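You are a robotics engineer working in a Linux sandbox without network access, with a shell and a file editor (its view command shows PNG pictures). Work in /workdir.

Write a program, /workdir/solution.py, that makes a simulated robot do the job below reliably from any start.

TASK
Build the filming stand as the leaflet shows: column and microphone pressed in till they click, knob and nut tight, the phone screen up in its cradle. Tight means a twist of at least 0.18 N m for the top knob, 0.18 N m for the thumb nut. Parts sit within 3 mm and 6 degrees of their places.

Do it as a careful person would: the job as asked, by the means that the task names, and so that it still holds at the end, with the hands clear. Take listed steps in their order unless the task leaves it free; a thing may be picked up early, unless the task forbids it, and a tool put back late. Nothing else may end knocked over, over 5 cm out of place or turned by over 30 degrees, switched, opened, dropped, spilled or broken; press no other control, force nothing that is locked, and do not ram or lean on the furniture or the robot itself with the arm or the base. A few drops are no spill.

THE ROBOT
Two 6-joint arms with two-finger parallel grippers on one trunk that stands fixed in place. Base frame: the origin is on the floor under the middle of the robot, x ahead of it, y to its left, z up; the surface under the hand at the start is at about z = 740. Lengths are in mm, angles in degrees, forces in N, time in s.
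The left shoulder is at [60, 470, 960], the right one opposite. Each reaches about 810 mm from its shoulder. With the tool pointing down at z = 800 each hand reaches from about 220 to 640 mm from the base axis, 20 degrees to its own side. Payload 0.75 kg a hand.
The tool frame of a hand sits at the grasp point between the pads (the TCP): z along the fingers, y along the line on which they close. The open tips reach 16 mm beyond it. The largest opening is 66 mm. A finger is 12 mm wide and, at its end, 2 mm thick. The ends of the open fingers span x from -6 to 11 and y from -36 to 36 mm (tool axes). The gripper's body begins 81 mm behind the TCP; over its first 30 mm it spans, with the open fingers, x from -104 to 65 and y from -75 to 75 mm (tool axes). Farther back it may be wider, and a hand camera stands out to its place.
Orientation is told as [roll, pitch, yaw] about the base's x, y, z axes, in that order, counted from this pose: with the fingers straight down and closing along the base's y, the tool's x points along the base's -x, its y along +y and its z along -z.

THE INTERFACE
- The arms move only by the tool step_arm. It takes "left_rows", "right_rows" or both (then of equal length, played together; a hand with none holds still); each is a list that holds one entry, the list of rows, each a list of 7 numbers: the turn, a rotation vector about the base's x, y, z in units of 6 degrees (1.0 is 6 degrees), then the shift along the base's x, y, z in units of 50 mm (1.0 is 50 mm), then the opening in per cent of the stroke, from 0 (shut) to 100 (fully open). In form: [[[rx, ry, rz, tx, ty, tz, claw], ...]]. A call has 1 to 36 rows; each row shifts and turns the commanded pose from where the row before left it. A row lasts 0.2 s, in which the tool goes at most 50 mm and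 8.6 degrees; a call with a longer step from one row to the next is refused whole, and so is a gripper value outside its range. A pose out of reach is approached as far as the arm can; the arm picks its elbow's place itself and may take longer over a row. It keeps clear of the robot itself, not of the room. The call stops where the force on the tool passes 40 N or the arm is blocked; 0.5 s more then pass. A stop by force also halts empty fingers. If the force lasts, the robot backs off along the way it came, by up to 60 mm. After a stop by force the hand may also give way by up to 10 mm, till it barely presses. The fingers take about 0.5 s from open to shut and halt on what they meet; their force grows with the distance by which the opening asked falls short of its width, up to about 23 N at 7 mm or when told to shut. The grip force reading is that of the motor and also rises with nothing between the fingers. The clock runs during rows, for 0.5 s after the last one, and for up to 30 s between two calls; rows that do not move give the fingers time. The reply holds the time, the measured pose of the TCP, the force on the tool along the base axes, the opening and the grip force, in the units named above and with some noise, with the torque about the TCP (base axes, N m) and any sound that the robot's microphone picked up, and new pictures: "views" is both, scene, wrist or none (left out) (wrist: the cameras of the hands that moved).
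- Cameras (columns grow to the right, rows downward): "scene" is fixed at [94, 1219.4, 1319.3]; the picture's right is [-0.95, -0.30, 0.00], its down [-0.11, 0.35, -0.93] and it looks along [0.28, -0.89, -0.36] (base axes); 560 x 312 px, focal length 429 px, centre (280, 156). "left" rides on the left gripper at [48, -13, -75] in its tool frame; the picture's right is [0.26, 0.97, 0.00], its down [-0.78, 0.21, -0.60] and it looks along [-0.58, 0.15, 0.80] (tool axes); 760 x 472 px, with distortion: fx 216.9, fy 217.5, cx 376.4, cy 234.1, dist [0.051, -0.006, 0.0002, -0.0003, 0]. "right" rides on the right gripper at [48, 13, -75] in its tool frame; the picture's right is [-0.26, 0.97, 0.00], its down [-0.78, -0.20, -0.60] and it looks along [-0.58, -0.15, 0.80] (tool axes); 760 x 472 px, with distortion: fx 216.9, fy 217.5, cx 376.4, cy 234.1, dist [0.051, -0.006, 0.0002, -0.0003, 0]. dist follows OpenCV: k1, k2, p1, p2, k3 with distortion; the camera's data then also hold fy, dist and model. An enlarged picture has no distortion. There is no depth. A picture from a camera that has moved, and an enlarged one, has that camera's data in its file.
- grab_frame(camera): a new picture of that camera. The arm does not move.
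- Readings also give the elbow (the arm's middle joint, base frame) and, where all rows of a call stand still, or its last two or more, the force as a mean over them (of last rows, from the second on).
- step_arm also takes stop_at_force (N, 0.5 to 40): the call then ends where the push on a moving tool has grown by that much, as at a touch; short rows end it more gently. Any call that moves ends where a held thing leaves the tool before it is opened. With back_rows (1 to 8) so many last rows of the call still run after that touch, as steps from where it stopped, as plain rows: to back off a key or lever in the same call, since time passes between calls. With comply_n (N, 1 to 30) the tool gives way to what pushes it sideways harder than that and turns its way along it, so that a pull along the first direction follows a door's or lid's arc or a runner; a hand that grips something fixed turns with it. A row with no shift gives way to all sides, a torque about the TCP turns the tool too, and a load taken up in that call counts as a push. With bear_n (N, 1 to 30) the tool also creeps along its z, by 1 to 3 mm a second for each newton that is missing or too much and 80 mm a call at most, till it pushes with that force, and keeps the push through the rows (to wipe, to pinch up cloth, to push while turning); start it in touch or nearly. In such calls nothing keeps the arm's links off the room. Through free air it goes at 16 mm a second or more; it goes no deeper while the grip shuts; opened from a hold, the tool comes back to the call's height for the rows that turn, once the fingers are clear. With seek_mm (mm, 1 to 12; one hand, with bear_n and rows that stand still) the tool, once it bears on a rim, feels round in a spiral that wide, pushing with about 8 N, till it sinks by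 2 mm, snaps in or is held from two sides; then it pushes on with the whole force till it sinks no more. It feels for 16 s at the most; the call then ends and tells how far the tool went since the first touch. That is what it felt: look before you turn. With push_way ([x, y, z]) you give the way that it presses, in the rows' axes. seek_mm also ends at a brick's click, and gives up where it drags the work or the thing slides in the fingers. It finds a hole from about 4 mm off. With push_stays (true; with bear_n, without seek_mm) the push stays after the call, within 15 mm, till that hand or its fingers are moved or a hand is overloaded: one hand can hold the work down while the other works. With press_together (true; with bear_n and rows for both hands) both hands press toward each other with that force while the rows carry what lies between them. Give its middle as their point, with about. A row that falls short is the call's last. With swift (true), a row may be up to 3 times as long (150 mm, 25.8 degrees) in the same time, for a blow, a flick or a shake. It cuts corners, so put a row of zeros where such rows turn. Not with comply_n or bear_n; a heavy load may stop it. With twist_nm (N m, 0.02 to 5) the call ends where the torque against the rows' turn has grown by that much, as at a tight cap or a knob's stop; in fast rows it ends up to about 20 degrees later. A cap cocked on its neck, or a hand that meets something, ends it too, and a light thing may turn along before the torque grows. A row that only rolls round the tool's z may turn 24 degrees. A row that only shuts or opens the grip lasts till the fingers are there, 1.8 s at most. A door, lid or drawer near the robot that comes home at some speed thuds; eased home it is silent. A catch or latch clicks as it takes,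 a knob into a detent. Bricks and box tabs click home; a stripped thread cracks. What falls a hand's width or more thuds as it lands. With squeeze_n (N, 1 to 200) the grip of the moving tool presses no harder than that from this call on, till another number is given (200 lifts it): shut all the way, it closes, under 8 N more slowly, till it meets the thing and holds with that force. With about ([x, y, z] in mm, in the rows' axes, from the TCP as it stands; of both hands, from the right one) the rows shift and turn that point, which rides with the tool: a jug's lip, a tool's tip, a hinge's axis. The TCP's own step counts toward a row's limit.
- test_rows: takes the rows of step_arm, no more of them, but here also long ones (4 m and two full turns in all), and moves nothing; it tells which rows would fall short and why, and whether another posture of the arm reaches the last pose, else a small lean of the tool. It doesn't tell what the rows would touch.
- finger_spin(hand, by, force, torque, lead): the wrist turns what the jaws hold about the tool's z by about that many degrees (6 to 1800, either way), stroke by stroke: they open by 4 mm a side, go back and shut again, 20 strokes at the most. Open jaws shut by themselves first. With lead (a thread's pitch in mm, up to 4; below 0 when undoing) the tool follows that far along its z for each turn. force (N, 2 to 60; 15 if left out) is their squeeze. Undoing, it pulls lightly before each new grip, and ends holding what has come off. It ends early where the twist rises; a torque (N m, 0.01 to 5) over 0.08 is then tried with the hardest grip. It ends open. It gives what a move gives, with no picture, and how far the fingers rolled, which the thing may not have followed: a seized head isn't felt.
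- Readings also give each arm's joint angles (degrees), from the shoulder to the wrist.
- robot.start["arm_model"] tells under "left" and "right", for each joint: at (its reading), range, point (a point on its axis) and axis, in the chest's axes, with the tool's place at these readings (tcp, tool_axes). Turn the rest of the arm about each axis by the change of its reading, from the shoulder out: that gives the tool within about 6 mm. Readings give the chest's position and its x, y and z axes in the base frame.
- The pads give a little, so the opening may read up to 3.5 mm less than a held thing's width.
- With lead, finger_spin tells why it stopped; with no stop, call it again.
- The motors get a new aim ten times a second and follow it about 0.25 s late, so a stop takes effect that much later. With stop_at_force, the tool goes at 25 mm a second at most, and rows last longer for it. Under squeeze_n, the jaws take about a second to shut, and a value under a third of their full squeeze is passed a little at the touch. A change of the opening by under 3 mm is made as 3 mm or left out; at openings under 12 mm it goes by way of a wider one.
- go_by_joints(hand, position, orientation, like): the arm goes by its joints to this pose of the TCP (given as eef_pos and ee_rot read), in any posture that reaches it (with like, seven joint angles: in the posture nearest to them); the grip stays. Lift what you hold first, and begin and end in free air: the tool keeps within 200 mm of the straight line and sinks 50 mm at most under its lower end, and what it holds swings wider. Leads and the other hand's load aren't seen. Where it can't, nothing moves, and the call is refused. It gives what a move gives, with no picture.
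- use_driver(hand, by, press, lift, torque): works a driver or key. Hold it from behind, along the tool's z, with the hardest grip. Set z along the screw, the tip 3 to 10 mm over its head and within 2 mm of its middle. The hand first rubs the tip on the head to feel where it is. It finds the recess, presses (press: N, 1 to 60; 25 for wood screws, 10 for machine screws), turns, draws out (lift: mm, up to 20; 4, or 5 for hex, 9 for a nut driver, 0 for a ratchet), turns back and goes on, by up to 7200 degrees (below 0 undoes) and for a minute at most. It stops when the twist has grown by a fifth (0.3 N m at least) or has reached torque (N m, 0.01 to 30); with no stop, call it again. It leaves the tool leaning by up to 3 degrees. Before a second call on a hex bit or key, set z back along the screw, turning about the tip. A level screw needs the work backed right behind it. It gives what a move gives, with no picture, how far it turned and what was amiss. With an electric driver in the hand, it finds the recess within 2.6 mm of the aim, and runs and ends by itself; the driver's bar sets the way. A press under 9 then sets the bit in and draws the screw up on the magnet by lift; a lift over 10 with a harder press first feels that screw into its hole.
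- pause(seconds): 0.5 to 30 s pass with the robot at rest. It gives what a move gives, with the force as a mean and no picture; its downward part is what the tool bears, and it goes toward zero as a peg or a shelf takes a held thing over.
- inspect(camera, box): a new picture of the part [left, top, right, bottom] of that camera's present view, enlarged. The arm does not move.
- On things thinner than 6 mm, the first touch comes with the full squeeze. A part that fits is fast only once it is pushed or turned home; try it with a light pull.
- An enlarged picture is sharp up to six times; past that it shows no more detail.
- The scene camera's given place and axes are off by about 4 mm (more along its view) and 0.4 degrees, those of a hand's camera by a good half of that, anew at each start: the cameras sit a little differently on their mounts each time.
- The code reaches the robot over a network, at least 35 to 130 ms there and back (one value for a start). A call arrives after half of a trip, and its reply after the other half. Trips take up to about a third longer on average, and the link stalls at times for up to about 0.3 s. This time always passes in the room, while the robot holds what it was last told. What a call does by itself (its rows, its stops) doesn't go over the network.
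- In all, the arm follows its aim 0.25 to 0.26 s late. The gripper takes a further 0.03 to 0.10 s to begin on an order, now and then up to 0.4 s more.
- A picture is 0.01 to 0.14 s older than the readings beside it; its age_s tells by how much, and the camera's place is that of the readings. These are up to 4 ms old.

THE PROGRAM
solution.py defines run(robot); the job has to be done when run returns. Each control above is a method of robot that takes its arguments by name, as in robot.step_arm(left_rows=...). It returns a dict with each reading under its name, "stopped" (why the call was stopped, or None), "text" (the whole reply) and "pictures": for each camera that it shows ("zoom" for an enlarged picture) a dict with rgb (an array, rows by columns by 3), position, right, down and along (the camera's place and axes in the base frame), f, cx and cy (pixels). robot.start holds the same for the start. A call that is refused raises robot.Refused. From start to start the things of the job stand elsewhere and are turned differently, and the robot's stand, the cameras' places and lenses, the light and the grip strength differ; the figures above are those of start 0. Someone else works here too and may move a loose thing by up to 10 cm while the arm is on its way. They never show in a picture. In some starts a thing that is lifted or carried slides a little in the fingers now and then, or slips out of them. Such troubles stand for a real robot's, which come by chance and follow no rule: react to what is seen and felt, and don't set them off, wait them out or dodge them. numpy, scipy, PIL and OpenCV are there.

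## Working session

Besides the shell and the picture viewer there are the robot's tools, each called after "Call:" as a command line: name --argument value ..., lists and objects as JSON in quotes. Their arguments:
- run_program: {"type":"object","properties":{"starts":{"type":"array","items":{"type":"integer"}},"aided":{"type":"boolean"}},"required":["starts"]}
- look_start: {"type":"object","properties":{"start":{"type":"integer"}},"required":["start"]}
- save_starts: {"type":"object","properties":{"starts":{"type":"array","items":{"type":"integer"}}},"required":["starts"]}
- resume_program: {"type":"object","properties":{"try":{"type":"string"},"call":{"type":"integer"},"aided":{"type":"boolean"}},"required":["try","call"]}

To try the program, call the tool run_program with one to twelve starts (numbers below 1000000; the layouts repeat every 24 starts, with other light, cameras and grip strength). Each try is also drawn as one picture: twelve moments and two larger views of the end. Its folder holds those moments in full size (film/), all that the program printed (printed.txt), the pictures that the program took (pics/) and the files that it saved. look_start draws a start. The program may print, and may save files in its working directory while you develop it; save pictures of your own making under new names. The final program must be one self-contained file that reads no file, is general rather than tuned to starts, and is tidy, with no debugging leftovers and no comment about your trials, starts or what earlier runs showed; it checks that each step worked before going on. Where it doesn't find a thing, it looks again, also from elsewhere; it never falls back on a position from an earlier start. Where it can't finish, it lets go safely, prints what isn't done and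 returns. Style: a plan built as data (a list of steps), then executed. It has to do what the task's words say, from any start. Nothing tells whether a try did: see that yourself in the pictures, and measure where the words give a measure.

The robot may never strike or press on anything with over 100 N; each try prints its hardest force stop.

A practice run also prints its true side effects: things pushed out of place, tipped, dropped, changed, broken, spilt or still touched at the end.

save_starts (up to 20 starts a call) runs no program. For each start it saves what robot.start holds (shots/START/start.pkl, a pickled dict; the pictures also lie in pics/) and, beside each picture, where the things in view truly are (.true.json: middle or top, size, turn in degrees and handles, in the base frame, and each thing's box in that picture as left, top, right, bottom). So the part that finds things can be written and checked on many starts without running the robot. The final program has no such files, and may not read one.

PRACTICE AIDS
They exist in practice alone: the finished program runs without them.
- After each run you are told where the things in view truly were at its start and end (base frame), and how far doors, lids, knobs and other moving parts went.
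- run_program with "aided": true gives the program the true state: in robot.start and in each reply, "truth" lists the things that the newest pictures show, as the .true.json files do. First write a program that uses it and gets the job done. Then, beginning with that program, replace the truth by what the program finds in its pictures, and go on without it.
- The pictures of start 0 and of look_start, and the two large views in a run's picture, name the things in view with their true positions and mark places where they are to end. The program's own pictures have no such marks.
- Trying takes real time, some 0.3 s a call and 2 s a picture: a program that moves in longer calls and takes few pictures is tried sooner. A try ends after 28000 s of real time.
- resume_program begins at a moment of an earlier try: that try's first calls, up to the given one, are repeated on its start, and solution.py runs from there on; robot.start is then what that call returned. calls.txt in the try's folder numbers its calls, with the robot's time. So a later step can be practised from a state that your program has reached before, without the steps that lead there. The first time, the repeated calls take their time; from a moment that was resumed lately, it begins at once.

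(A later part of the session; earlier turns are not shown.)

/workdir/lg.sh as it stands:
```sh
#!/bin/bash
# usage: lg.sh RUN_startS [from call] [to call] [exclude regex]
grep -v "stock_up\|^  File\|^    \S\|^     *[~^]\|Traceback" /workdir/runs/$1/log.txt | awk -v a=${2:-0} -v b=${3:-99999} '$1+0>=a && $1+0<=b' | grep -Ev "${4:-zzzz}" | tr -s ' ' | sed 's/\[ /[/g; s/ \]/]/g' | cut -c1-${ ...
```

```bash
cd /workdir; cat dev/hook.py dev/lim.py; ls runs/031_start1 | head -20; ls runs/031_start1/film
```

```text
# ---- dev hooks
import pickle,time,traceback,os
from PIL import Image
np.set_printoptions(precision=2,suppress=True,linewidth=200)
LOG=open('log.txt','w',buffering=1); DEV=dict(calls=0,t=0,n=0,t0=time.time(),fits=[],views=[])
def note(*a):
    print('%4d %5.0f'%(DEV['calls'],DEV['t']),*['%.2f'%x if isinstance(x,(float,np.floating)) else x for x in a],file=LOG)
class Spy:
    def __init__(s,r): s._r=r; s.start=r.start; s.Refused=r.Refused
    def __getattr__(s,n):
        def f(**k):
            DEV['calls']+=1; r=getattr(s._r,n)(**k); DEV['t']=r.get('time_s',DEV['t']); DEV['r']=r
            if n not in('inspect','grab_frame'):
                import re
                t=[l for l in re.sub(r"(left|right) joints allow a turn about the tool's z of: \[.*?\]|stops so far: \d+, the hardest at \d+ N","",r['text']).split('\n') if l.strip() and not l.startswith(('left_','right_','chest','time_s'))]
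                if t: note('  >',*t)
            return r
        return f
def overlay(view,bodies,hiders,gamma=.7):
    im=(255*(view.rgb/255.)**gamma).astype(np.uint8)
    for t in traces_of([view],bodies,hiders,1):
        for q,m in zip(t.misses()[1],t.matched()): cv2.circle(im,(int(q[0]*16),int(q[1]*16)),13,(0,255,0) if m else (255,0,0),-1,cv2.LINE_AA,4)
    return im[::-1,::-1] if view.camera.world[2,1]>0 else im
def freeze(views,bodies,free,hiders,radii,priors):
    ids={}
    def enc(b):
        if b is None: return None
        if id(b) not in ids:
            ids[id(b)]=[len(ids),None]; ids[id(b)][1]=(b.name,b.T.copy(),enc(b.parent),None if b.shape is None else float(b.shape.hull[:,1].mean()) if b.shape.corners else 0)
        return ids[id(b)][0]
    d=dict(views=[(cv2.imencode('.png',v.rgb)[1],v.f,v.centre,v.k,enc(v.camera),[enc(b) for b in v.blinders]) for v in views],bodies=[enc(b) for b in bodies],free={enc(b):s for b,s in free.items()},hiders=[enc(b) for b in hiders],radii=radii,priors={enc(b):T for b,T in (priors or {}).items()})
    d['nodes']=dict(ids.values()); return d
_fit=fit
def record(who,frozen,views,bodies,hiders,before,r):
    DEV['n']+=1; os.makedirs('fits',exist_ok=True); pickle.dump(frozen,open('fits/%03d.pkl'%DEV['n'],'wb'))
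    note('fit%03d'%DEV['n'],who,' '.join('%s %.2f/%d'%(b.name[:6],*s) for b,s in r.items() if s[1] or len(r)<2),'|',' '.join('%s%s'%(b.name[:6],gap(T,b.T).round(1)) for b,T in before.items() if np.abs(gap(T,b.T)).max()>.6))
    if views:
        ims=[overlay(v,bodies,hiders) for v in views]; h=min(i.shape[0] for i in ims)
        Image.fromarray(np.hstack([i[:h] for i in ims])).save('fits/%03d.jpg'%DEV['n'],quality=85)
def fit(views,bodies,free,hiders,radii=(4,2,1),priors=None):
    import sys
    who=sys._getframe(1).f_code.co_name; DEV['tries']=DEV.get('tries',0)+1
    if who in('rate','calibrate_on_mat','match'): return _fit(views,bodies,free,hiders,radii,priors)
    before={b:b.T for b in free}; frozen=freeze(views,bodies,free,hiders,radii,priors)
    r=_fit(views,bodies,free,hiders,radii,priors); record(who,frozen,views,bodies,hiders,before,r)
    return r
_match=Scout.match
def match(s,views,part,doubt,starts):
    import sys
    before={part:part.T}; frozen=freeze(views,[part],{part:doubt},s.room.things,(5,3,1.5,1),None); DEV['tries']=0
    found=_match(s,views,part,doubt,starts)
    record('%s x%d %s'%(sys._getframe(1).f_code.co_name,DEV['tries'],'' if found else 'LOST'),frozen,views,[part],s.room.things,before,_fit(views,[part],{},s.room.things,(1,)))
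    return found
Scout.match=match
def desc(h):
    T=h.arm.frames(h.postures[0])[-1]; return '%s%.0f%s%s az%.0f c%.0f'%(h.arm.side[0],180-tilt_of(T),'u' if T[2,0]<0 else '^','d' if h.drop else '',np.degrees(np.arctan2(T[1,2],T[0,2])),h.cost)
def spy(cls,name,show):
    f=getattr(cls,name)
    def g(*a,**k):
        r=f(*a,**k); note(name,*show(r,*a,**k)); return r
    setattr(cls,name,g)
spy(Builder,'choose',lambda r,s,step,*a,**k:('=====',step.part,r[0].place.round(),desc(r[1][0]),'|',desc(r[1][1]),apply(r[1][0].grasp,PINCH).round(),r[2]))
spy(Arm,'grip',lambda r,s,o:(o,s.width))
spy(Scout,'survey',lambda r,s:[a.errors.round(1) for a in s.room.arms])
spy(Scout,'seek',lambda r,s,shots:['stock_up',r,' '.join('%s%s'%(b.name[:5],b.place.round().astype(int)) for b in s.room.things)])
_init=Trouble.__init__
def _tinit(s,*a): _init(s,*a); note('TROUBLE',*a)
Trouble.__init__=_tinit
_run=run
def run(robot):
    try: _run(Spy(robot))
    except Exception: traceback.print_exc(file=LOG); print(traceback.format_exc()[-300:])
    note('real',time.time()-DEV['t0'],'cpu',time.process_time())

def save_state(b,name):
    B=b.room.things; ix=lambda x: None if x is None else B.index(x) if x in B else -1-[a.hand for a in b.room.arms].index(x)
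    pickle.dump(dict(start=DEV['start'],calls=DEV['calls'],arms=[{k:getattr(a,k) for k in('told_root','errors','fixes','trim','aim','opening')}|dict(held=ix(a.held),lagstate=(a.lag.terms,a.lag.doubt)) for a in b.room.arms],
        things=[(x.name,x.T,ix(x.parent)) for x in B],built=[ix(x) for x in b.room.built],seats={ix(x):T for x,T in b.scout.seats.items()},foreseen=b.foreseen,clicks=sum(a.clicks for a in b.room.arms)-b.clicks),open(name,'wb'))
def load_state(robot,path):
    d=pickle.load(open(path,'rb')); now=robot.start; robot.start=DEV['start']=d['start']; b=Builder(robot); DEV['calls']=d['calls']
    B=b.room.things=[Body(n,SHAPES[n],T) for n,T,_ in d['things']]; ob=lambda i: None if i is None else B[i] if i>=0 else b.room.arms[-1-i].hand
    for x,(_,_,p) in zip(B,d['things']): x.parent=ob(p)
    b.room.built=[B[i] for i in d['built']]; b.scout.seats={B[i]:T for i,T in d['seats'].items()}
    for a,s in zip(b.room.arms,d['arms']):
        a.__dict__.update({k:v for k,v in s.items() if k!='lag'}); a.lag.terms,a.lag.doubt=s.get('lagstate',(a.lag.terms,a.lag.doubt)); a.held=ob(s['held']); a.calibrate(); a.trim=s['trim']; a.read(now)
    b.placed=dict(zip([s for s in PLAN if s.action=='fit'],b.room.built[1:])); b.foreseen=d.get('foreseen',True); b.clicks=-d.get('clicks',0)
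    if 'foreseen' not in d:
        B.append(Body('leaflet',SHAPES['leaflet'],pose((181,110,0))))
        for s,x in b.placed.items(): x.T=b.scout.seats[x]=pose(s.seat)
    b.room.locate_stand(); return b
def truth(arm,names=('top knob','stand base','thumb nut')):
    DEV['k']=DEV.get('k',0)+1
    if not DEV['start'].get('truth') or DEV['k']%3: return ''
    T=arm.robot.grab_frame(camera=arm.side).get('truth') or []
    T=T['things'] if isinstance(T,dict) else T
    return [(t['name'][:9],t['centre'],t['yaw'],t['tilt']) for t in T if t['name'] in names]
SENDS=open('sends.pkl','wb')
_send=Arm.send
def _logged_send(s,aims,*a,**k):
    import sys
    f=sys._getframe(1); names=[]
    while f and len(names)<4: names.append(f.f_code.co_name); f=f.f_back
    rec=dict(side=s.side,aim0=s.aim.copy(),q0=s.q.copy(),aims=np.array(aims),held=s.held and s.held.name,who=names,tag=DEV.get('tag'),lag=s.lag.terms.copy())
    try: _send(s,aims,*a,**k)
    finally:
        pickle.dump(rec|dict(q=s.q.copy(),aim=s.aim.copy(),force=s.force,moment=DEV['r'][s.side+'_moment'],call=DEV['calls'],t=DEV['t']),SENDS); SENDS.flush()
Arm.send=_logged_send
_seek=Scout.seek
def seek(s,shots):
    import fcntl,gc,resource
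    with open('/tmp/seek%d.lock'%(os.getpid()%2),'a') as f:
        fcntl.flock(f,fcntl.LOCK_EX); r=_seek(s,shots); View.level.cache_clear(); gc.collect()
    note('rss',resource.getrusage(0).ru_maxrss//1024); return r
Scout.seek=seek
def _run(robot):
    DEV['start']=dict(robot.start)
    if RESUME: builder=load_state(robot,'/workdir/runs/%s/state_%d.pkl'%RESUME)
    else: builder=Builder(robot); builder.scout.survey()
    try:
        for k in range(RESUME[1] if RESUME else 0,LIMIT):
            save_state(builder,'state_%d.pkl'%k); note('STATE',k,'real',int(time.time()-DEV['t0']))
            if k not in SKIP: builder.carry_out(PLAN[k])
        save_state(builder,'state_%d.pkl'%LIMIT); note('STATE',LIMIT)
    except Trouble as e: print('GAVE UP',e); builder.retire(); return
    if LIMIT==len(PLAN): builder.retire(); print('DONE')
_print=print
def print(*a,**k):
    if k or not str(a[0]).startswith('Trouble in'): _print(*a,**k)
    else: _print(str(a[0])[10:80])
calls.txt
film
film.png
fits
log.txt
pics
printed.txt
sends.pkl
solution.py
state_0.pkl
state_1.pkl
state_10.pkl
state_11.pkl
state_12.pkl
state_13.pkl
state_14.pkl
state_15.pkl
state_16.pkl
state_17.pkl
state_2.pkl
00_0s.png
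01_90s.png
02_196s.png
03_317s.png
04_501s.png
05_770s.png
06_1206s.png
07_1486s.png
08_1831s.png
09_2271s.png
10_3121s.png
11_3604s.png
```

```bash
cd /workdir; grep -n "STATE\|TROUBLE\|TURN\|GAUGE" runs/031_start1/log.txt | sed -n '15,80p' | cut -c1-170
```

```text
171: 318   538 STATE 8 real 768
196: 357   590 GAUGE washer [-0.27  0.15  1.35  0.12 -1.36 -0.  ]
197: 357   590 STATE 9 real 843
223: 402   655 GAUGE knob [ 0.67 -0.04  6.46 -0.02  1.18  0.02]
224: 402   655 STATE 10 real 932
225: 402   655 TURN r16u az-24 c19 105 l45u az-30 c12 [-22.  55.  22.] 6.46
339: 533   993 TROUBLE the knob doesn't get tight
345: 578  1086 GAUGE knob [-0.22 -0.09 -0.37 -0.24 -0.32 -0.  ]
346: 578  1086 TURN r40u az-16 c25 105 l45u az-30 c1 [-22.  55.  22.] -0.37
370: 622  1186 GAUGE [-0.3   0.15  0.09  0.03 -0.09 -0.  ]
371: 626  1199 STATE 11 real 2445
388: 656  1244 GAUGE lamp [-0.29 -0.03  0.25  0.19  0.15  0.  ]
389: 656  1244 STATE 12 real 2509
405: 688  1306 GAUGE lamp [ 0.29  0.37  0.31 -0.06 -0.    0.  ]
406: 688  1306 STATE 13 real 2587
422: 715  1353 GAUGE weight [ 0.46  0.36  0.16  0.14  0.06 -0.  ]
423: 715  1353 STATE 14 real 2659
440: 744  1401 GAUGE weight [-0.08 -0.37  0.36  0.42 -0.08  0.  ]
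441: 744  1401 STATE 15 real 2719
464: 782  1460 GAUGE nut [-0.07  0.07  7.63 -0.36 -0.1   0.  ]
465: 782  1460 STATE 16 real 2800
466: 782  1460 TURN r40u az-26 c38 75 l45u az-32 c4 [-22.  55.  22.] 7.63
644: 977  1947 TROUBLE the nut doesn't get tight
650:1022  2033 GAUGE nut [ 0.01  0.1  -0.95  0.05 -0.13 -0.  ]
651:1022  2033 TURN r30u az-19 c48 105 l45u az-31 c1 [-22.  55.  22.] -0.95
661:1047  2090 TROUBLE the right arm was stopped (stopped in row 19 (right hand): the held thing left the tool; the commanded pose is now the measured one)
667:1092  2180 GAUGE nut [ 0.01  0.05 -1.39  0.12  0.21 -0.  ]
668:1092  2180 TURN r50u az-33 c34 50 l45u az-31 c1 [-22.  55.  22.] -1.39
748:1187  2361 TROUBLE the nut doesn't get tight
754:1232  2447 GAUGE nut [-0.06  0.07 -0.85 -0.08 -0.03 -0.  ]
755:1232  2447 TURN r35u az-29 c76 75 l60u az-31 c12 [-22.  55.  22.] -0.85
783:1280  2552 GAUGE [ 0.4   0.57 -0.12 -0.06  0.06 -0.  ]
784:1284  2564 STATE 17 real 6370
796:1304  2596 TROUBLE the left arm was stopped (stopped in row 3 (left hand): the held thing left the tool; the commanded pose is now the measured one)
804:1407  2794 TROUBLE the cradle is nowhere to be seen
811:1505  2993 TROUBLE the cradle is nowhere to be seen
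818:1603  3192 TROUBLE the cradle is nowhere to be seen
825:1701  3390 TROUBLE the cradle is nowhere to be seen
832:1799  3588 TROUBLE the cradle is nowhere to be seen
833:1799  3588 TROUBLE 'fit cradle' failed again and again
```

```bash
cd /workdir; for s in 0 1 2 3 4 6 7 8 9 13 5; do echo "== $s"; awk '/TURN/{printf "\n%s | ", $0; next} / screw /{printf "%s/%s ", $4,$5} /TROUBLE/{if(t)printf "[T]"} /TURN/{t=1}' runs/031_start$s/log.txt | tr -s ' ' | cut -c1-900; echo; done
```

```text
== 0

 544 904 TURN r51u az5 c17 75 l45^ az-10 c0 [-22. 20. 22.] 7.06 | 6.25/0.04 5.99/0.01 5.73/0.02 5.47/0.01 5.20/-0.01 4.94/0.01 4.68/0.00 4.42/0.01 3.82/0.00 3.56/0.01 3.30/-0.01 3.04/0.01 2.78/-0.02 2.52/-0.08 2.26/0.00 2.00/0.04 1.74/0.00 1.35/0.05 1.09/-0.00 0.83/0.00 0.57/-0.04 0.31/-0.01 0.05/0.00 -0.21/-0.05 -0.47/-0.00 -0.73/-0.03 -0.99/0.03 -1.25/0.06 -1.51/0.17 -1.77/0.30 -2.03/0.35 -2.29/0.34 
 926 1702 TURN l60u az-62 c84 50 r45^ az8 c0 [-22. -20. 22.] 7.93 | 7.25/-0.01 7.08/-0.00 6.90/0.01 6.73/-0.00 6.56/-0.04 6.38/0.03 6.21/-0.01 6.04/-0.00 5.86/0.03 5.69/-0.01 5.52/-0.01 5.34/0.00 5.17/0.00 5.00/-0.01 4.82/-0.02 4.65/-0.01 4.47/0.03 4.30/0.02 4.13/0.00 3.95/-0.01 3.78/-0.03 3.61/-0.00 3.43/-0.02 3.26/0.01 3.09/0.03 2.91/-0.00 2.74/0.05 2.55/0.02 2.38/-0.01 2.20/0.01 2.03/-0.01 1.85/0.00 1.68/-0.00 1.51/-0.02 1.33/-0.00 1.16/0.02 0.99/0.01 0.81/-0.02 0.64/-0.02 0.47/0.02 0.29/0.01 0.12/-0.01 -0.06/0.33 -0.23/0.14 -0.40/0.10 -0.58/0.07 -0.75/0.14 -0.92/0.08 -1.10/0.09 

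== 1

 402 655 TURN r16u az-24 c19 105 l45u az-30 c12 [-22. 55. 22.] 6.46 | 5.77/0.03 5.41/0.01 5.05/0.00 4.68/0.02 4.32/0.01 4.03/0.02 3.67/-0.02 3.30/0.00 2.94/-0.00 2.57/-0.01 2.21/0.01 1.81/-0.05 1.45/0.01 1.08/-0.05 0.72/0.01 0.35/0.01 -0.01/0.02 -0.37/0.02 -0.74/0.01 -1.10/0.07 -1.47/0.21 -1.83/0.58 -2.20/-0.06 -2.56/-0.11 -2.93/-0.09 -3.29/-0.14 
 578 1086 TURN r40u az-16 c25 105 l45u az-30 c1 [-22. 55. 22.] -0.37 | -0.39/0.50 -0.75/0.34 -1.11/0.28 
 782 1460 TURN r40u az-26 c38 75 l45u az-32 c4 [-22. 55. 22.] 7.63 | 7.16/0.01 6.90/0.03 6.64/0.00 6.38/-0.01 6.12/0.01 5.86/0.04 5.60/-0.01 5.34/-0.02 5.19/0.03 4.93/0.03 4.67/-0.01 4.41/0.03 4.15/0.06 3.89/0.05 3.63/0.03 3.37/0.01 3.11/0.03 3.08/-0.01 2.82/0.00 2.56/0.01 2.30/-0.00 2.04/-0.03 1.78/0.02 1.52/0.01 1.26/0.03 1.00/-0.02 0.74/-0.01 0.48/-0.00 0.22/0.01 -0.04/-0.02 -0.30/0.09 -0.56/0.05 -0.82/-0.02 -1.08/0.01 -1.34/0.10 -1.61/0.03 -1.87/0.00 -2.13/-0.09 -2.39/-0.05 -2.65/-0.05 -2.91/-0.14 -3.17/-0.06 
1022 2033 TURN r30u az-19 c48 105 l45u az-31 c1 [-22. 55. 22.] -0.95 | 
1092 2180 TURN r50u az-33 c34 50 l45u az-31 c1 [-22. 55. 22.] -1.39 | -0.11/0.08 -0.28/0.04 -0.45/0.05 -0.63/0.04 -0.80/0.02 -0.97/0.04 -1.15/0.01 -1.32/0.00 -1.50/0.03 -1.67/0.00 -1.84/0.02 -2.02/-0.02 -2.19/-0.02 -2.36/0.04 -2.54/0.01 -2.71/0.03 -2.88/0.04 -3.06/0.02 
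1232 2447 TURN r35u az-29 c76 75 l60u az-31 c12 [-22. 55. 22.] -0.85 | -0.55/0.29 -0.81/0.36 -1.07/0.34 -1.33/0.33 

== 2

 373 620 TURN l35u az-94 c31 105 r45^ az9 c0 [-22. -20. 22.] 6.79 | 6.04/0.03 5.68/0.02 5.31/0.01 4.95/0.01 4.58/-0.02 3.95/-0.00 3.59/-0.01 3.22/-0.00 2.86/0.06 2.49/-0.03 2.13/-0.01 1.70/-0.01 1.34/-0.12 0.98/0.02 0.61/-0.00 0.25/0.01 -0.12/0.03 -0.48/0.01 -0.85/0.01 -1.21/0.06 -1.58/0.29 -1.94/0.38 -2.31/0.40 
 542 1060 TURN l45u az-97 c24 75 r45^ az9 c0 [-22. -20. 22.] -0.20 | -0.46/0.43 -0.72/0.44 -0.98/0.37 -1.24/0.38 
 804 1556 TURN l40u az-77 c56 75 r45^ az8 c0 [-22. -20. 22.] 7.67 | 6.82/0.02 6.56/-0.00 6.30/-0.01 6.04/-0.01 5.77/-0.04 5.51/0.03 5.25/0.00 4.99/0.00 5.00/-0.00 4.74/-0.01 4.48/0.05 4.22/0.01 3.96/0.03 3.70/0.02 3.44/0.02 3.18/0.01 2.92/0.01 2.73/-0.00 2.47/-0.01 2.21/-0.01 1.95/0.01 1.69/0.03 1.43/-0.03 1.17/0.02 0.91/-0.05 0.65/0.02 0.39/0.02 0.13/-0.01 -0.13/0.15 -0.39/0.25 -0.65/0.25 -0.91/0.28 

== 3

 383 640 TURN r30u az-14 c24 105 l45^ az-10 c0 [-22. 20. 22.] 7.20 | 6.64/0.03 6.28/0.00 5.91/0.02 5.55/-0.00 5.18/0.00 4.48/-0.04 4.12/0.03 3.75/-0.02 3.39/0.03 3.02/0.00 2.66/0.04 2.19/-0.03 1.83/0.02 1.46/0.01 1.10/-0.00 0.73/-0.06 0.37/-0.01 0.00/-0.03 -0.36/-0.03 -0.72/0.08 -1.09/0.18 -1.45/0.41 
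 652 1225 TURN r40u az-7 c57 105 l30^ az-11 c4 [-22. 20. 22.] 8.08 | 7.25/0.02 6.88/-0.02 6.52/0.01 6.16/-0.00 5.79/0.07 5.54/0.06 5.18/0.04 4.81/0.01 4.45/-0.07 4.09/0.03 3.72/0.01 3.27/0.07 2.90/0.02 2.54/0.03 2.17/-0.04 1.81/-0.04 1.44/0.00 0.95/-0.02 
 803 1621 TURN r45u az-11 c51 75 l30^ az-7 c5 [-22. 20. 22.] 0.26 | 0.58/0.03 0.32/0.03 0.06/-0.01 -0.20/0.16 -0.46/0.15 -0.72/0.13 -0.98/0.18 

== 4

 510 843 TURN r41u az-16 c33 105 l30^ az-11 c10 [-22. 20. 22.] 7.13 | 6.56/0.02 6.20/-0.05 5.83/0.00 5.47/-0.01 5.10/0.00 4.40/0.02 4.04/0.00 3.67/0.05 3.31/0.00 2.94/-0.00 2.58/-0.03 2.07/0.03 1.70/0.07 1.34/0.02 0.98/0.01 0.61/0.02 0.25/-0.02 -0.12/-0.03 -0.48/-0.00 -0.85/0.08 -1.21/0.15 -1.58/0.19 -1.94/0.19 
 886 1630 TURN r45u az3 c59 75 l45^ az-12 c0 [-22. 20. 22.] 7.95 | 7.36/0.04 7.10/0.02 6.84/0.01 6.58/-0.00 6.32/0.00 6.06/-0.00 5.80/0.04 5.54/0.04 5.25/0.02 4.99/0.04 4.73/-0.06 4.46/-0.00 4.20/0.00 3.94/0.01 3.68/-0.04 3.42/0.00 3.16/0.03 2.99/0.04 2.73/-0.04 2.47/-0.04 2.21/-0.01 1.95/-0.02 1.69/-0.02 1.43/-0.03 1.17/-0.03 0.91/-0.01 0.65/0.01 0.39/0.00 0.13/0.01 -0.13/0.30 -0.39/0.03 
1088 2130 TURN r50u az-3 c46 50 l30^ az-11 c10 [-22. 20. 22.] -0.43 | -0.04/0.25 -0.21/-0.03 -0.39/0.27 -0.56/0.19 -0.73/0.26 -0.91/0.18 -1.08/0.22 

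== 6

 376 650 TURN l50u az-94 c30 105 r45^ az10 c3 [-22. 20. 22.] 7.04 | 6.47/0.01 6.11/0.03 5.74/0.03 
 463 870 TURN r45u az0 c34 75 l30^ az-24 c7 [-22. 20. 22.] 5.13 | 4.72/0.04 4.46/0.01 4.20/-0.01 3.94/-0.02 3.68/0.05 3.42/0.01 3.16/-0.01 2.90/0.05 2.51/-0.01 2.25/0.02 1.99/0.03 1.73/0.00 1.46/-0.01 1.20/-0.01 0.94/-0.03 0.68/0.03 0.42/0.02 0.16/-0.01 -0.10/0.01 -0.36/0.01 -0.62/-0.02 -0.88/0.03 -1.14/0.10 -1.40/0.23 -1.66/0.12 -1.92/0.22 
 815 1599 TURN r55u az8 c76 75 l30^ az-7 c5 [-22. -20. 22.] 7.94 | 7.23/0.02 6.97/-0.03 6.71/-0.00 6.45/0.04 6.19/0.01 5.93/0.06 5.67/0.00 5.41/0.03 5.37/0.03 5.10/-0.00 4.84/-0.03 4.58/-0.03 4.32/-0.06 4.06/-0.13 3.80/-0.01 3.54/-0.01 3.28/0.00 3.27/-0.03 3.01/0.00 2.75/0.03 2.49/0.02 2.23/-0.03 1.97/0.01 1.71/-0.03 1.45/0.04 1.19/0.03 0.93/-0.01 0.67/-0.02 0.41/-0.00 0.15/0.03 -0.11/0.20 -0.37/0.21 -0.64/0.20 -0.90/0.22 

== 7

 429 740 TURN r46u az-14 c30 105 l60u az-29 c0 [-58. 20. 22.] 6.87 | 6.07/0.04 5.70/0.05 5.34/-0.03 4.98/-0.01 4.61/-0.00 4.09/0.01 3.73/-0.02 3.36/0.02 3.00/-0.01 2.63/-0.01 2.27/-0.02 1.86/-0.03 1.49/-0.01 1.13/0.03 0.76/0.04 0.40/0.02 0.03/0.01 -0.33/0.04 -0.70/-0.01 -1.06/0.02 -1.43/0.25 -1.79/0.32 -2.15/0.40 
 717 1382 TURN r45u az-0 c41 50 l60u az-30 c0 [-58. 20. 22.] 7.95 | 7.19/0.00 7.02/-0.02 6.84/0.02 6.67/0.01 6.50/0.04 6.32/-0.05 6.15/0.02 5.97/-0.01 5.80/0.00 5.63/0.02 5.45/-0.01 5.28/0.04 5.11/0.00 5.14/-0.02 4.97/-0.01 4.80/0.00 4.62/-0.04 4.45/0.03 4.28/0.00 4.10/-0.02 3.93/-0.01 3.76/-0.02 3.58/0.02 3.41/-0.02 3.23/-0.00 3.06/0.03 2.89/0.00 2.85/0.01 2.68/0.01 2.50/-0.01 2.33/-0.05 2.16/0.02 1.98/-0.02 1.81/-0.04 1.64/0.03 1.46/-0.00 1.29/0.01 1.12/0.05 0.94/-0.00 0.77/-0.03 0.59/0.02 0.42/-0.01 0.25/0.06 0.07/0.34 -0.10/0.06 -0.27/0.15 -0.45/0.16 -0.62/0.16 -0.79/0.17 -0.97/0.12 

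== 8

 462 828 TURN l50u az-85 c32 75 r45^ az9 c0 [-22. -20. 22.] 6.89 | 6.67/0.06 6.41/0.03 6.15/0.00 5.89/-0.01 5.63/0.02 5.37/0.01 5.11/0.00 4.85/0.00 4.63/-0.03 4.37/-0.02 4.11/0.01 3.85/-0.01 3.59/-0.02 3.33/0.02 3.07/0.02 2.81/-0.01 2.55/0.00 2.33/-0.15 2.07/-0.02 1.81/0.00 1.55/0.01 1.29/-0.01 1.03/0.00 0.77/0.00 0.51/0.03 0.25/0.02 -0.01/-0.03 -0.27/0.05 -0.53/0.08 -0.79/0.23 -1.05/0.13 -1.31/0.06 -1.57/0.14 
 815 1608 TURN l55u az-62 c78 50 r30^ az8 c11 [-22. -20. 22.] 8.00 | 7.42/0.01 7.25/0.02 7.08/0.04 6.90/0.04 6.73/0.00 6.55/0.04 6.38/0.02 6.21/0.00 6.03/-0.04 5.86/-0.00 5.69/0.01 5.51/0.00 5.34/0.01 5.26/0.03 5.09/0.02 4.92/0.02 4.74/0.00 4.57/0.02 4.39/0.01 4.22/0.01 4.05/0.03 3.87/-0.02 3.70/0.02 3.53/0.00 3.35/0.01 3.18/0.01 3.01/-0.01 2.79/0.02 2.62/-0.05 2.44/0.01 2.27/0.02 2.09/0.00 1.92/-0.01 1.75/-0.02 1.57/0.00 1.40/-0.01 1.23/0.00 1.05/0.01 0.88/0.03 0.71/0.01 0.53/0.04 0.36/-0.03 0.18/-0.03 0.01/0.02 -0.16/0.04 -0.34/0.05 -0.51/0.30 -0.68/0.27 -0.86/0.24 -1.03/0.29 -1.20/0.36 -1.38/0.32 

== 9

 492 893 TURN r40u az-6 c28 105 l45^ az9 c0 [-22. -20. 22.] 7.47 | 6.63/0.00 6.27/0.01 5.90/0.03 5.54/0.00 5.17/0.01 4.41/-0.00 4.04/0.01 3.68/-0.01 3.32/0.02 2.95/0.02 2.59/0.02 2.09/0.01 1.72/-0.00 1.36/-0.01 0.99/0.04 0.63/0.01 0.26/-0.01 -0.10/-0.01 -0.46/-0.04 -0.83/0.10 -1.19/0.24 -1.56/0.40 
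 821 1633 TURN r45u az12 c56 75 l30^ az7 c4 [-22. -20. 22.] 8.21 | 7.43/0.00 7.17/-0.06 6.91/0.01 6.65/-0.00 6.39/-0.01 6.13/0.05 5.87/-0.00 5.61/0.02 5.51/0.06 5.25/-0.02 4.99/-0.03 4.73/-0.02 4.47/0.00 4.21/0.01 3.95/-0.04 3.69/-0.01 3.43/-0.01 3.18/0.01 2.92/-0.01 2.66/-0.02 2.40/-0.01 2.14/-0.00 1.88/-0.02 1.61/0.04 1.35/0.00 1.09/-0.04 0.83/0.00 0.57/-0.01 0.31/0.05 0.05/-0.01 -0.21/0.31 -0.47/0.07 -0.73/0.21 
1031 2151 TURN l45u az-83 c56 75 r30^ az4 c3 [-22. -20. 22.] -0.54 | -0.20/0.38 -0.46/0.06 -0.72/0.39 -0.98/0.07 -1.24/0.23 -1.50/0.21 
1134 2383 TURN r50u az-4 c45 50 l30^ az27 c0 [-58. 20. 22.] -0.59 | -0.24/0.36 -0.41/0.31 -0.59/0.10 -0.76/0.05 -0.93/0.09 -1.11/0.30 -1.28/0.01 -1.46/0.18 

== 13

 563 1017 TURN l55u az-69 c30 50 r45^ az10 c1 [-22. -20. 22.] 6.88 | 6.45/0.01 6.27/0.00 6.10/-0.00 5.93/0.02 5.75/-0.01 5.58/-0.01 5.41/-0.03 5.23/-0.03 5.06/-0.04 4.89/-0.02 4.71/0.01 4.54/0.03 4.36/0.01 4.30/0.01 4.13/0.00 3.95/-0.05 3.78/-0.04 3.60/-0.00 3.43/0.00 3.26/0.00 3.08/-0.01 2.91/0.01 2.74/-0.03 2.56/-0.02 2.39/-0.02 2.22/0.01 2.04/-0.01 1.65/-0.00 1.47/-0.00 1.30/-0.03 1.13/-0.01 0.95/-0.01 0.78/-0.01 0.60/0.02 0.43/-0.01 0.26/-0.04 0.08/-0.04 -0.09/-0.00 -0.26/-0.02 -0.44/-0.04 -0.61/-0.03 -0.78/0.04 -0.96/0.11 -1.13/0.22 -1.31/0.23 -1.48/0.37 -1.65/0.36 -1.83/0.47 

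== 5

 442 754 TURN l45u az-94 c35 105 r45^ az10 c5 [-22. -20. 22.] 7.24 | 6.63/0.05 6.27/0.02 5.90/0.02 5.54/0.03 5.17/-0.01 4.79/-0.01 4.42/-0.03 4.06/-0.01 3.69/0.06 3.33/-0.10 2.96/0.04 2.57/0.00 2.21/-0.02 1.84/-0.01 1.48/-0.02 1.11/-0.00 0.75/0.00 0.38/-0.01 0.02/0.02 -0.35/0.12 -0.71/0.19 -1.08/0.50 
```

```bash
cd /workdir; ./lg.sh 031_start1 495 640 "  try" | cut -c1-170; cat runs/031_start1/printed.txt | head -30
```

```text
 495 886 stroke 0.10 [-8.2 -7.6 -0.5] [-1.5 0.2 -0.4 -0.2 -0.1 -0.1] [0.2 0.2 21.5] 30.60
 496 887 grip 51.40 51.60
 497 892 screw -0.01 0.02 0
 498 893 grip 0 30.80
 499 898 stroke 0.10 [-9.3 -8.5 -0.9] [-1.8 0.3 -0.5 -0.1 -0.1 0.1] [0.3 -0.8 21.5] 30.80
 500 898 grip 51.40 51.70
 501 903 screw -0.37 0.02 0
 502 904 grip 0 30.80
 503 909 stroke 0.09 [-6.6 -5.9 -1.] [-1.9 0.6 -0.6 -0.1 -0.2 -0.] [-0.6 0.7 21.4] 30.80
 504 910 grip 51.40 51.70
 505 914 screw -0.74 0.01 0
 506 916 grip 0 30.80
 507 920 stroke 0.15 [-9.1 -7.8 0.5] [-1.6 0.6 0.3 -0.2 0.2 0.3] [-0.6 -0.6 22.] 30.80
 508 921 grip 51.40 51.70
 509 925 screw -1.10 0.07 0
 510 927 grip 0 30.60
 511 931 stroke 0.29 [-7.3 -6.9 0.1] [0.1 -0.3 -0.3 -0.4 0. 1.1] [-1. 0.3 22.5] 29.50
 512 932 grip 51.40 51.50
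 513 936 screw -1.47 0.21 105
 514 938 grip 0 29.90
 515 942 stroke 0.66 [-3.9 -4.9 -0.3] [1.8 -0.9 0.1 -0.7 -0.2 3.4] [0.3 -0.8 22.5] 29.80
 516 943 grip 51.40 51.70
 517 948 screw -1.83 0.58 210
 518 949 grip 0 30.70
 519 953 stroke 0.02 [4.8 -1.1 -2.4] [9.5 -6.1 -0.1 0.3 -1.3 -1.1] [-2.9 0.5 23.2] 26.30
 520 954 grip 51.40 51.20
 521 959 screw -2.20 -0.06 210
 522 960 grip 0 30.70
 523 965 stroke -0.03 [3.3 -0.8 -2.8] [9.5 -6.2 -0.2 0. -1.4 -1.5] [-1.2 0.5 23.] 26.10
 524 966 grip 51.40 51.10
 525 970 screw -2.56 -0.11 210
 526 972 grip 0 30.70
 527 977 stroke -0.01 [3.2 -2. -3.3] [9.3 -6.3 -0.2 -0. -1.2 -1.5] [-1.4 0.2 23.6] 26.10
 528 978 grip 51.40 51.10
 529 982 screw -2.93 -0.09 210
 530 984 grip 0 30.70
 531 988 stroke -0.06 [3. -1.4 -2.1] [9.4 -6.2 0. 0.1 -1.3 -1.5] [-0.9 1. 23.2] 26.10
 532 989 grip 51.40 51.10
 533 993 screw -3.29 -0.14 210
 533 993 TROUBLE the knob doesn't get tight
 535 995 grip 51.40 51.10
 539 1000 grip 20 20.00
 575 1065 rss 398
 578 1086 fit072 study boom 0.92/547 washer 0.90/69 knob 0.90/164 | column[-0. -0. 0. -0.1 0. -0.7] long s[0.2 -0. 0.5 -0.6 0.4 0.] boom[-1.2 0.4 -0.2 0.5 3.5 -0.5] washe
 578 1086 GAUGE knob [-0.22 -0.09 -0.37 -0.24 -0.32 -0.]
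 578 1086 TURN r40u az-16 c25 105 l45u az-30 c1 [-22. 55. 22.] -0.37
 581 1092 fit073 study base 0.80/716 column 0.93/27 short 0.97/77 yoke 0.85/44 | column[0.2 -0.1 0.9 0.3 0.3 -0.2]
 586 1099 grip 0 0.00
 593 1110 fit074 study long s 1.00/126 boom 0.91/926 washer 0.90/134 knob 0.91/212 | base[-0.6 0.9 0. -0. 0. -0.3] hand[0.6 -0.9 -0.2 -0.1 -0.1 0.1] column[-0.2 0.1 -1. -
 597 1120 stroke 0.10 [-2.9 -4. -0.8] [-0.5 0.3 -2.1 -0.1 0.2 0.4] [1.9 -3.7 22.1] 51.00
 598 1121 grip 51.40 51.00
 600 1132 stroke 0.09 [-3.4 -3.9 -0.9] [-0.7 0.5 -2.2 0.1 0.2 0.2] [1.4 -2.2 21.7] 51.00
 601 1133 grip 51.40 51.00
 603 1139 grip 0 29.90
 604 1145 stroke 0.60 [8.4 1.6 -2.4] [8.9 -3.1 0.5 -0.9 -0.6 1.5] [2.2 -3.9 20.7] 28.90
 605 1146 grip 51.40 51.00
 606 1151 screw -0.39 0.50 105
 607 1153 grip 0 29.80
 608 1158 stroke 0.44 [8.1 0.9 -2.7] [8.7 -3.4 0.4 -0.7 -0.5 1.2] [1.8 -3.6 20.9] 28.60
 609 1159 grip 51.40 51.60
 610 1165 screw -0.75 0.34 210
 611 1166 grip 0 29.80
 612 1172 stroke 0.38 [8.4 2.3 -2.7] [8.2 -3.8 0.3 -0.7 -0.4 1.1] [1.9 -4.1 21.3] 28.70
 613 1172 grip 51.40 51.60
 614 1178 screw -1.11 0.28 315
 616 1180 grip 51.40 51.60
 619 1184 grip 20 20.00
 622 1186 fit075 study long s 1.00/109 boom 0.88/863 washer 0.89/143 knob 0.87/217 | 
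 622 1186 GAUGE [-0.3 0.15 0.09 0.03 -0.09 -0.]
 626 1199 STATE 11 real 2445
 626 1199 choose ===== lamp [68. -328. 0.] r1^ az-20 c0 | r0^ az-81 c0 [0. 0. 38.] True
 628 1204 fit076 look_at x1 lamp 0.90/260 | lamp[-0.7 1.1 -0.5 0.4 0.6 0.]
 633 1212 grip 0 35.40
 635 1214 fit077 look_at_load x1 lamp 0.88/221 | 
 637 1217 fit078 look_at_load x1 lamp 0.89/225 | 
 'tighten knob': the knob doesn't get tight
 'tighten nut': the nut doesn't get tight
 'tighten nut': the right arm was stopped (stopped in row 19 (right ha
 'tighten nut': the nut doesn't get tight
 'fit cradle': the left arm was stopped (stopped in row 3 (left hand):
 'fit cradle': the cradle is nowhere to be seen
 'fit cradle': the cradle is nowhere to be seen
 'fit cradle': the cradle is nowhere to be seen
 'fit cradle': the cradle is nowhere to be seen
 'fit cradle': the cradle is nowhere to be seen
GAVE UP 'fit cradle' failed again and again
```

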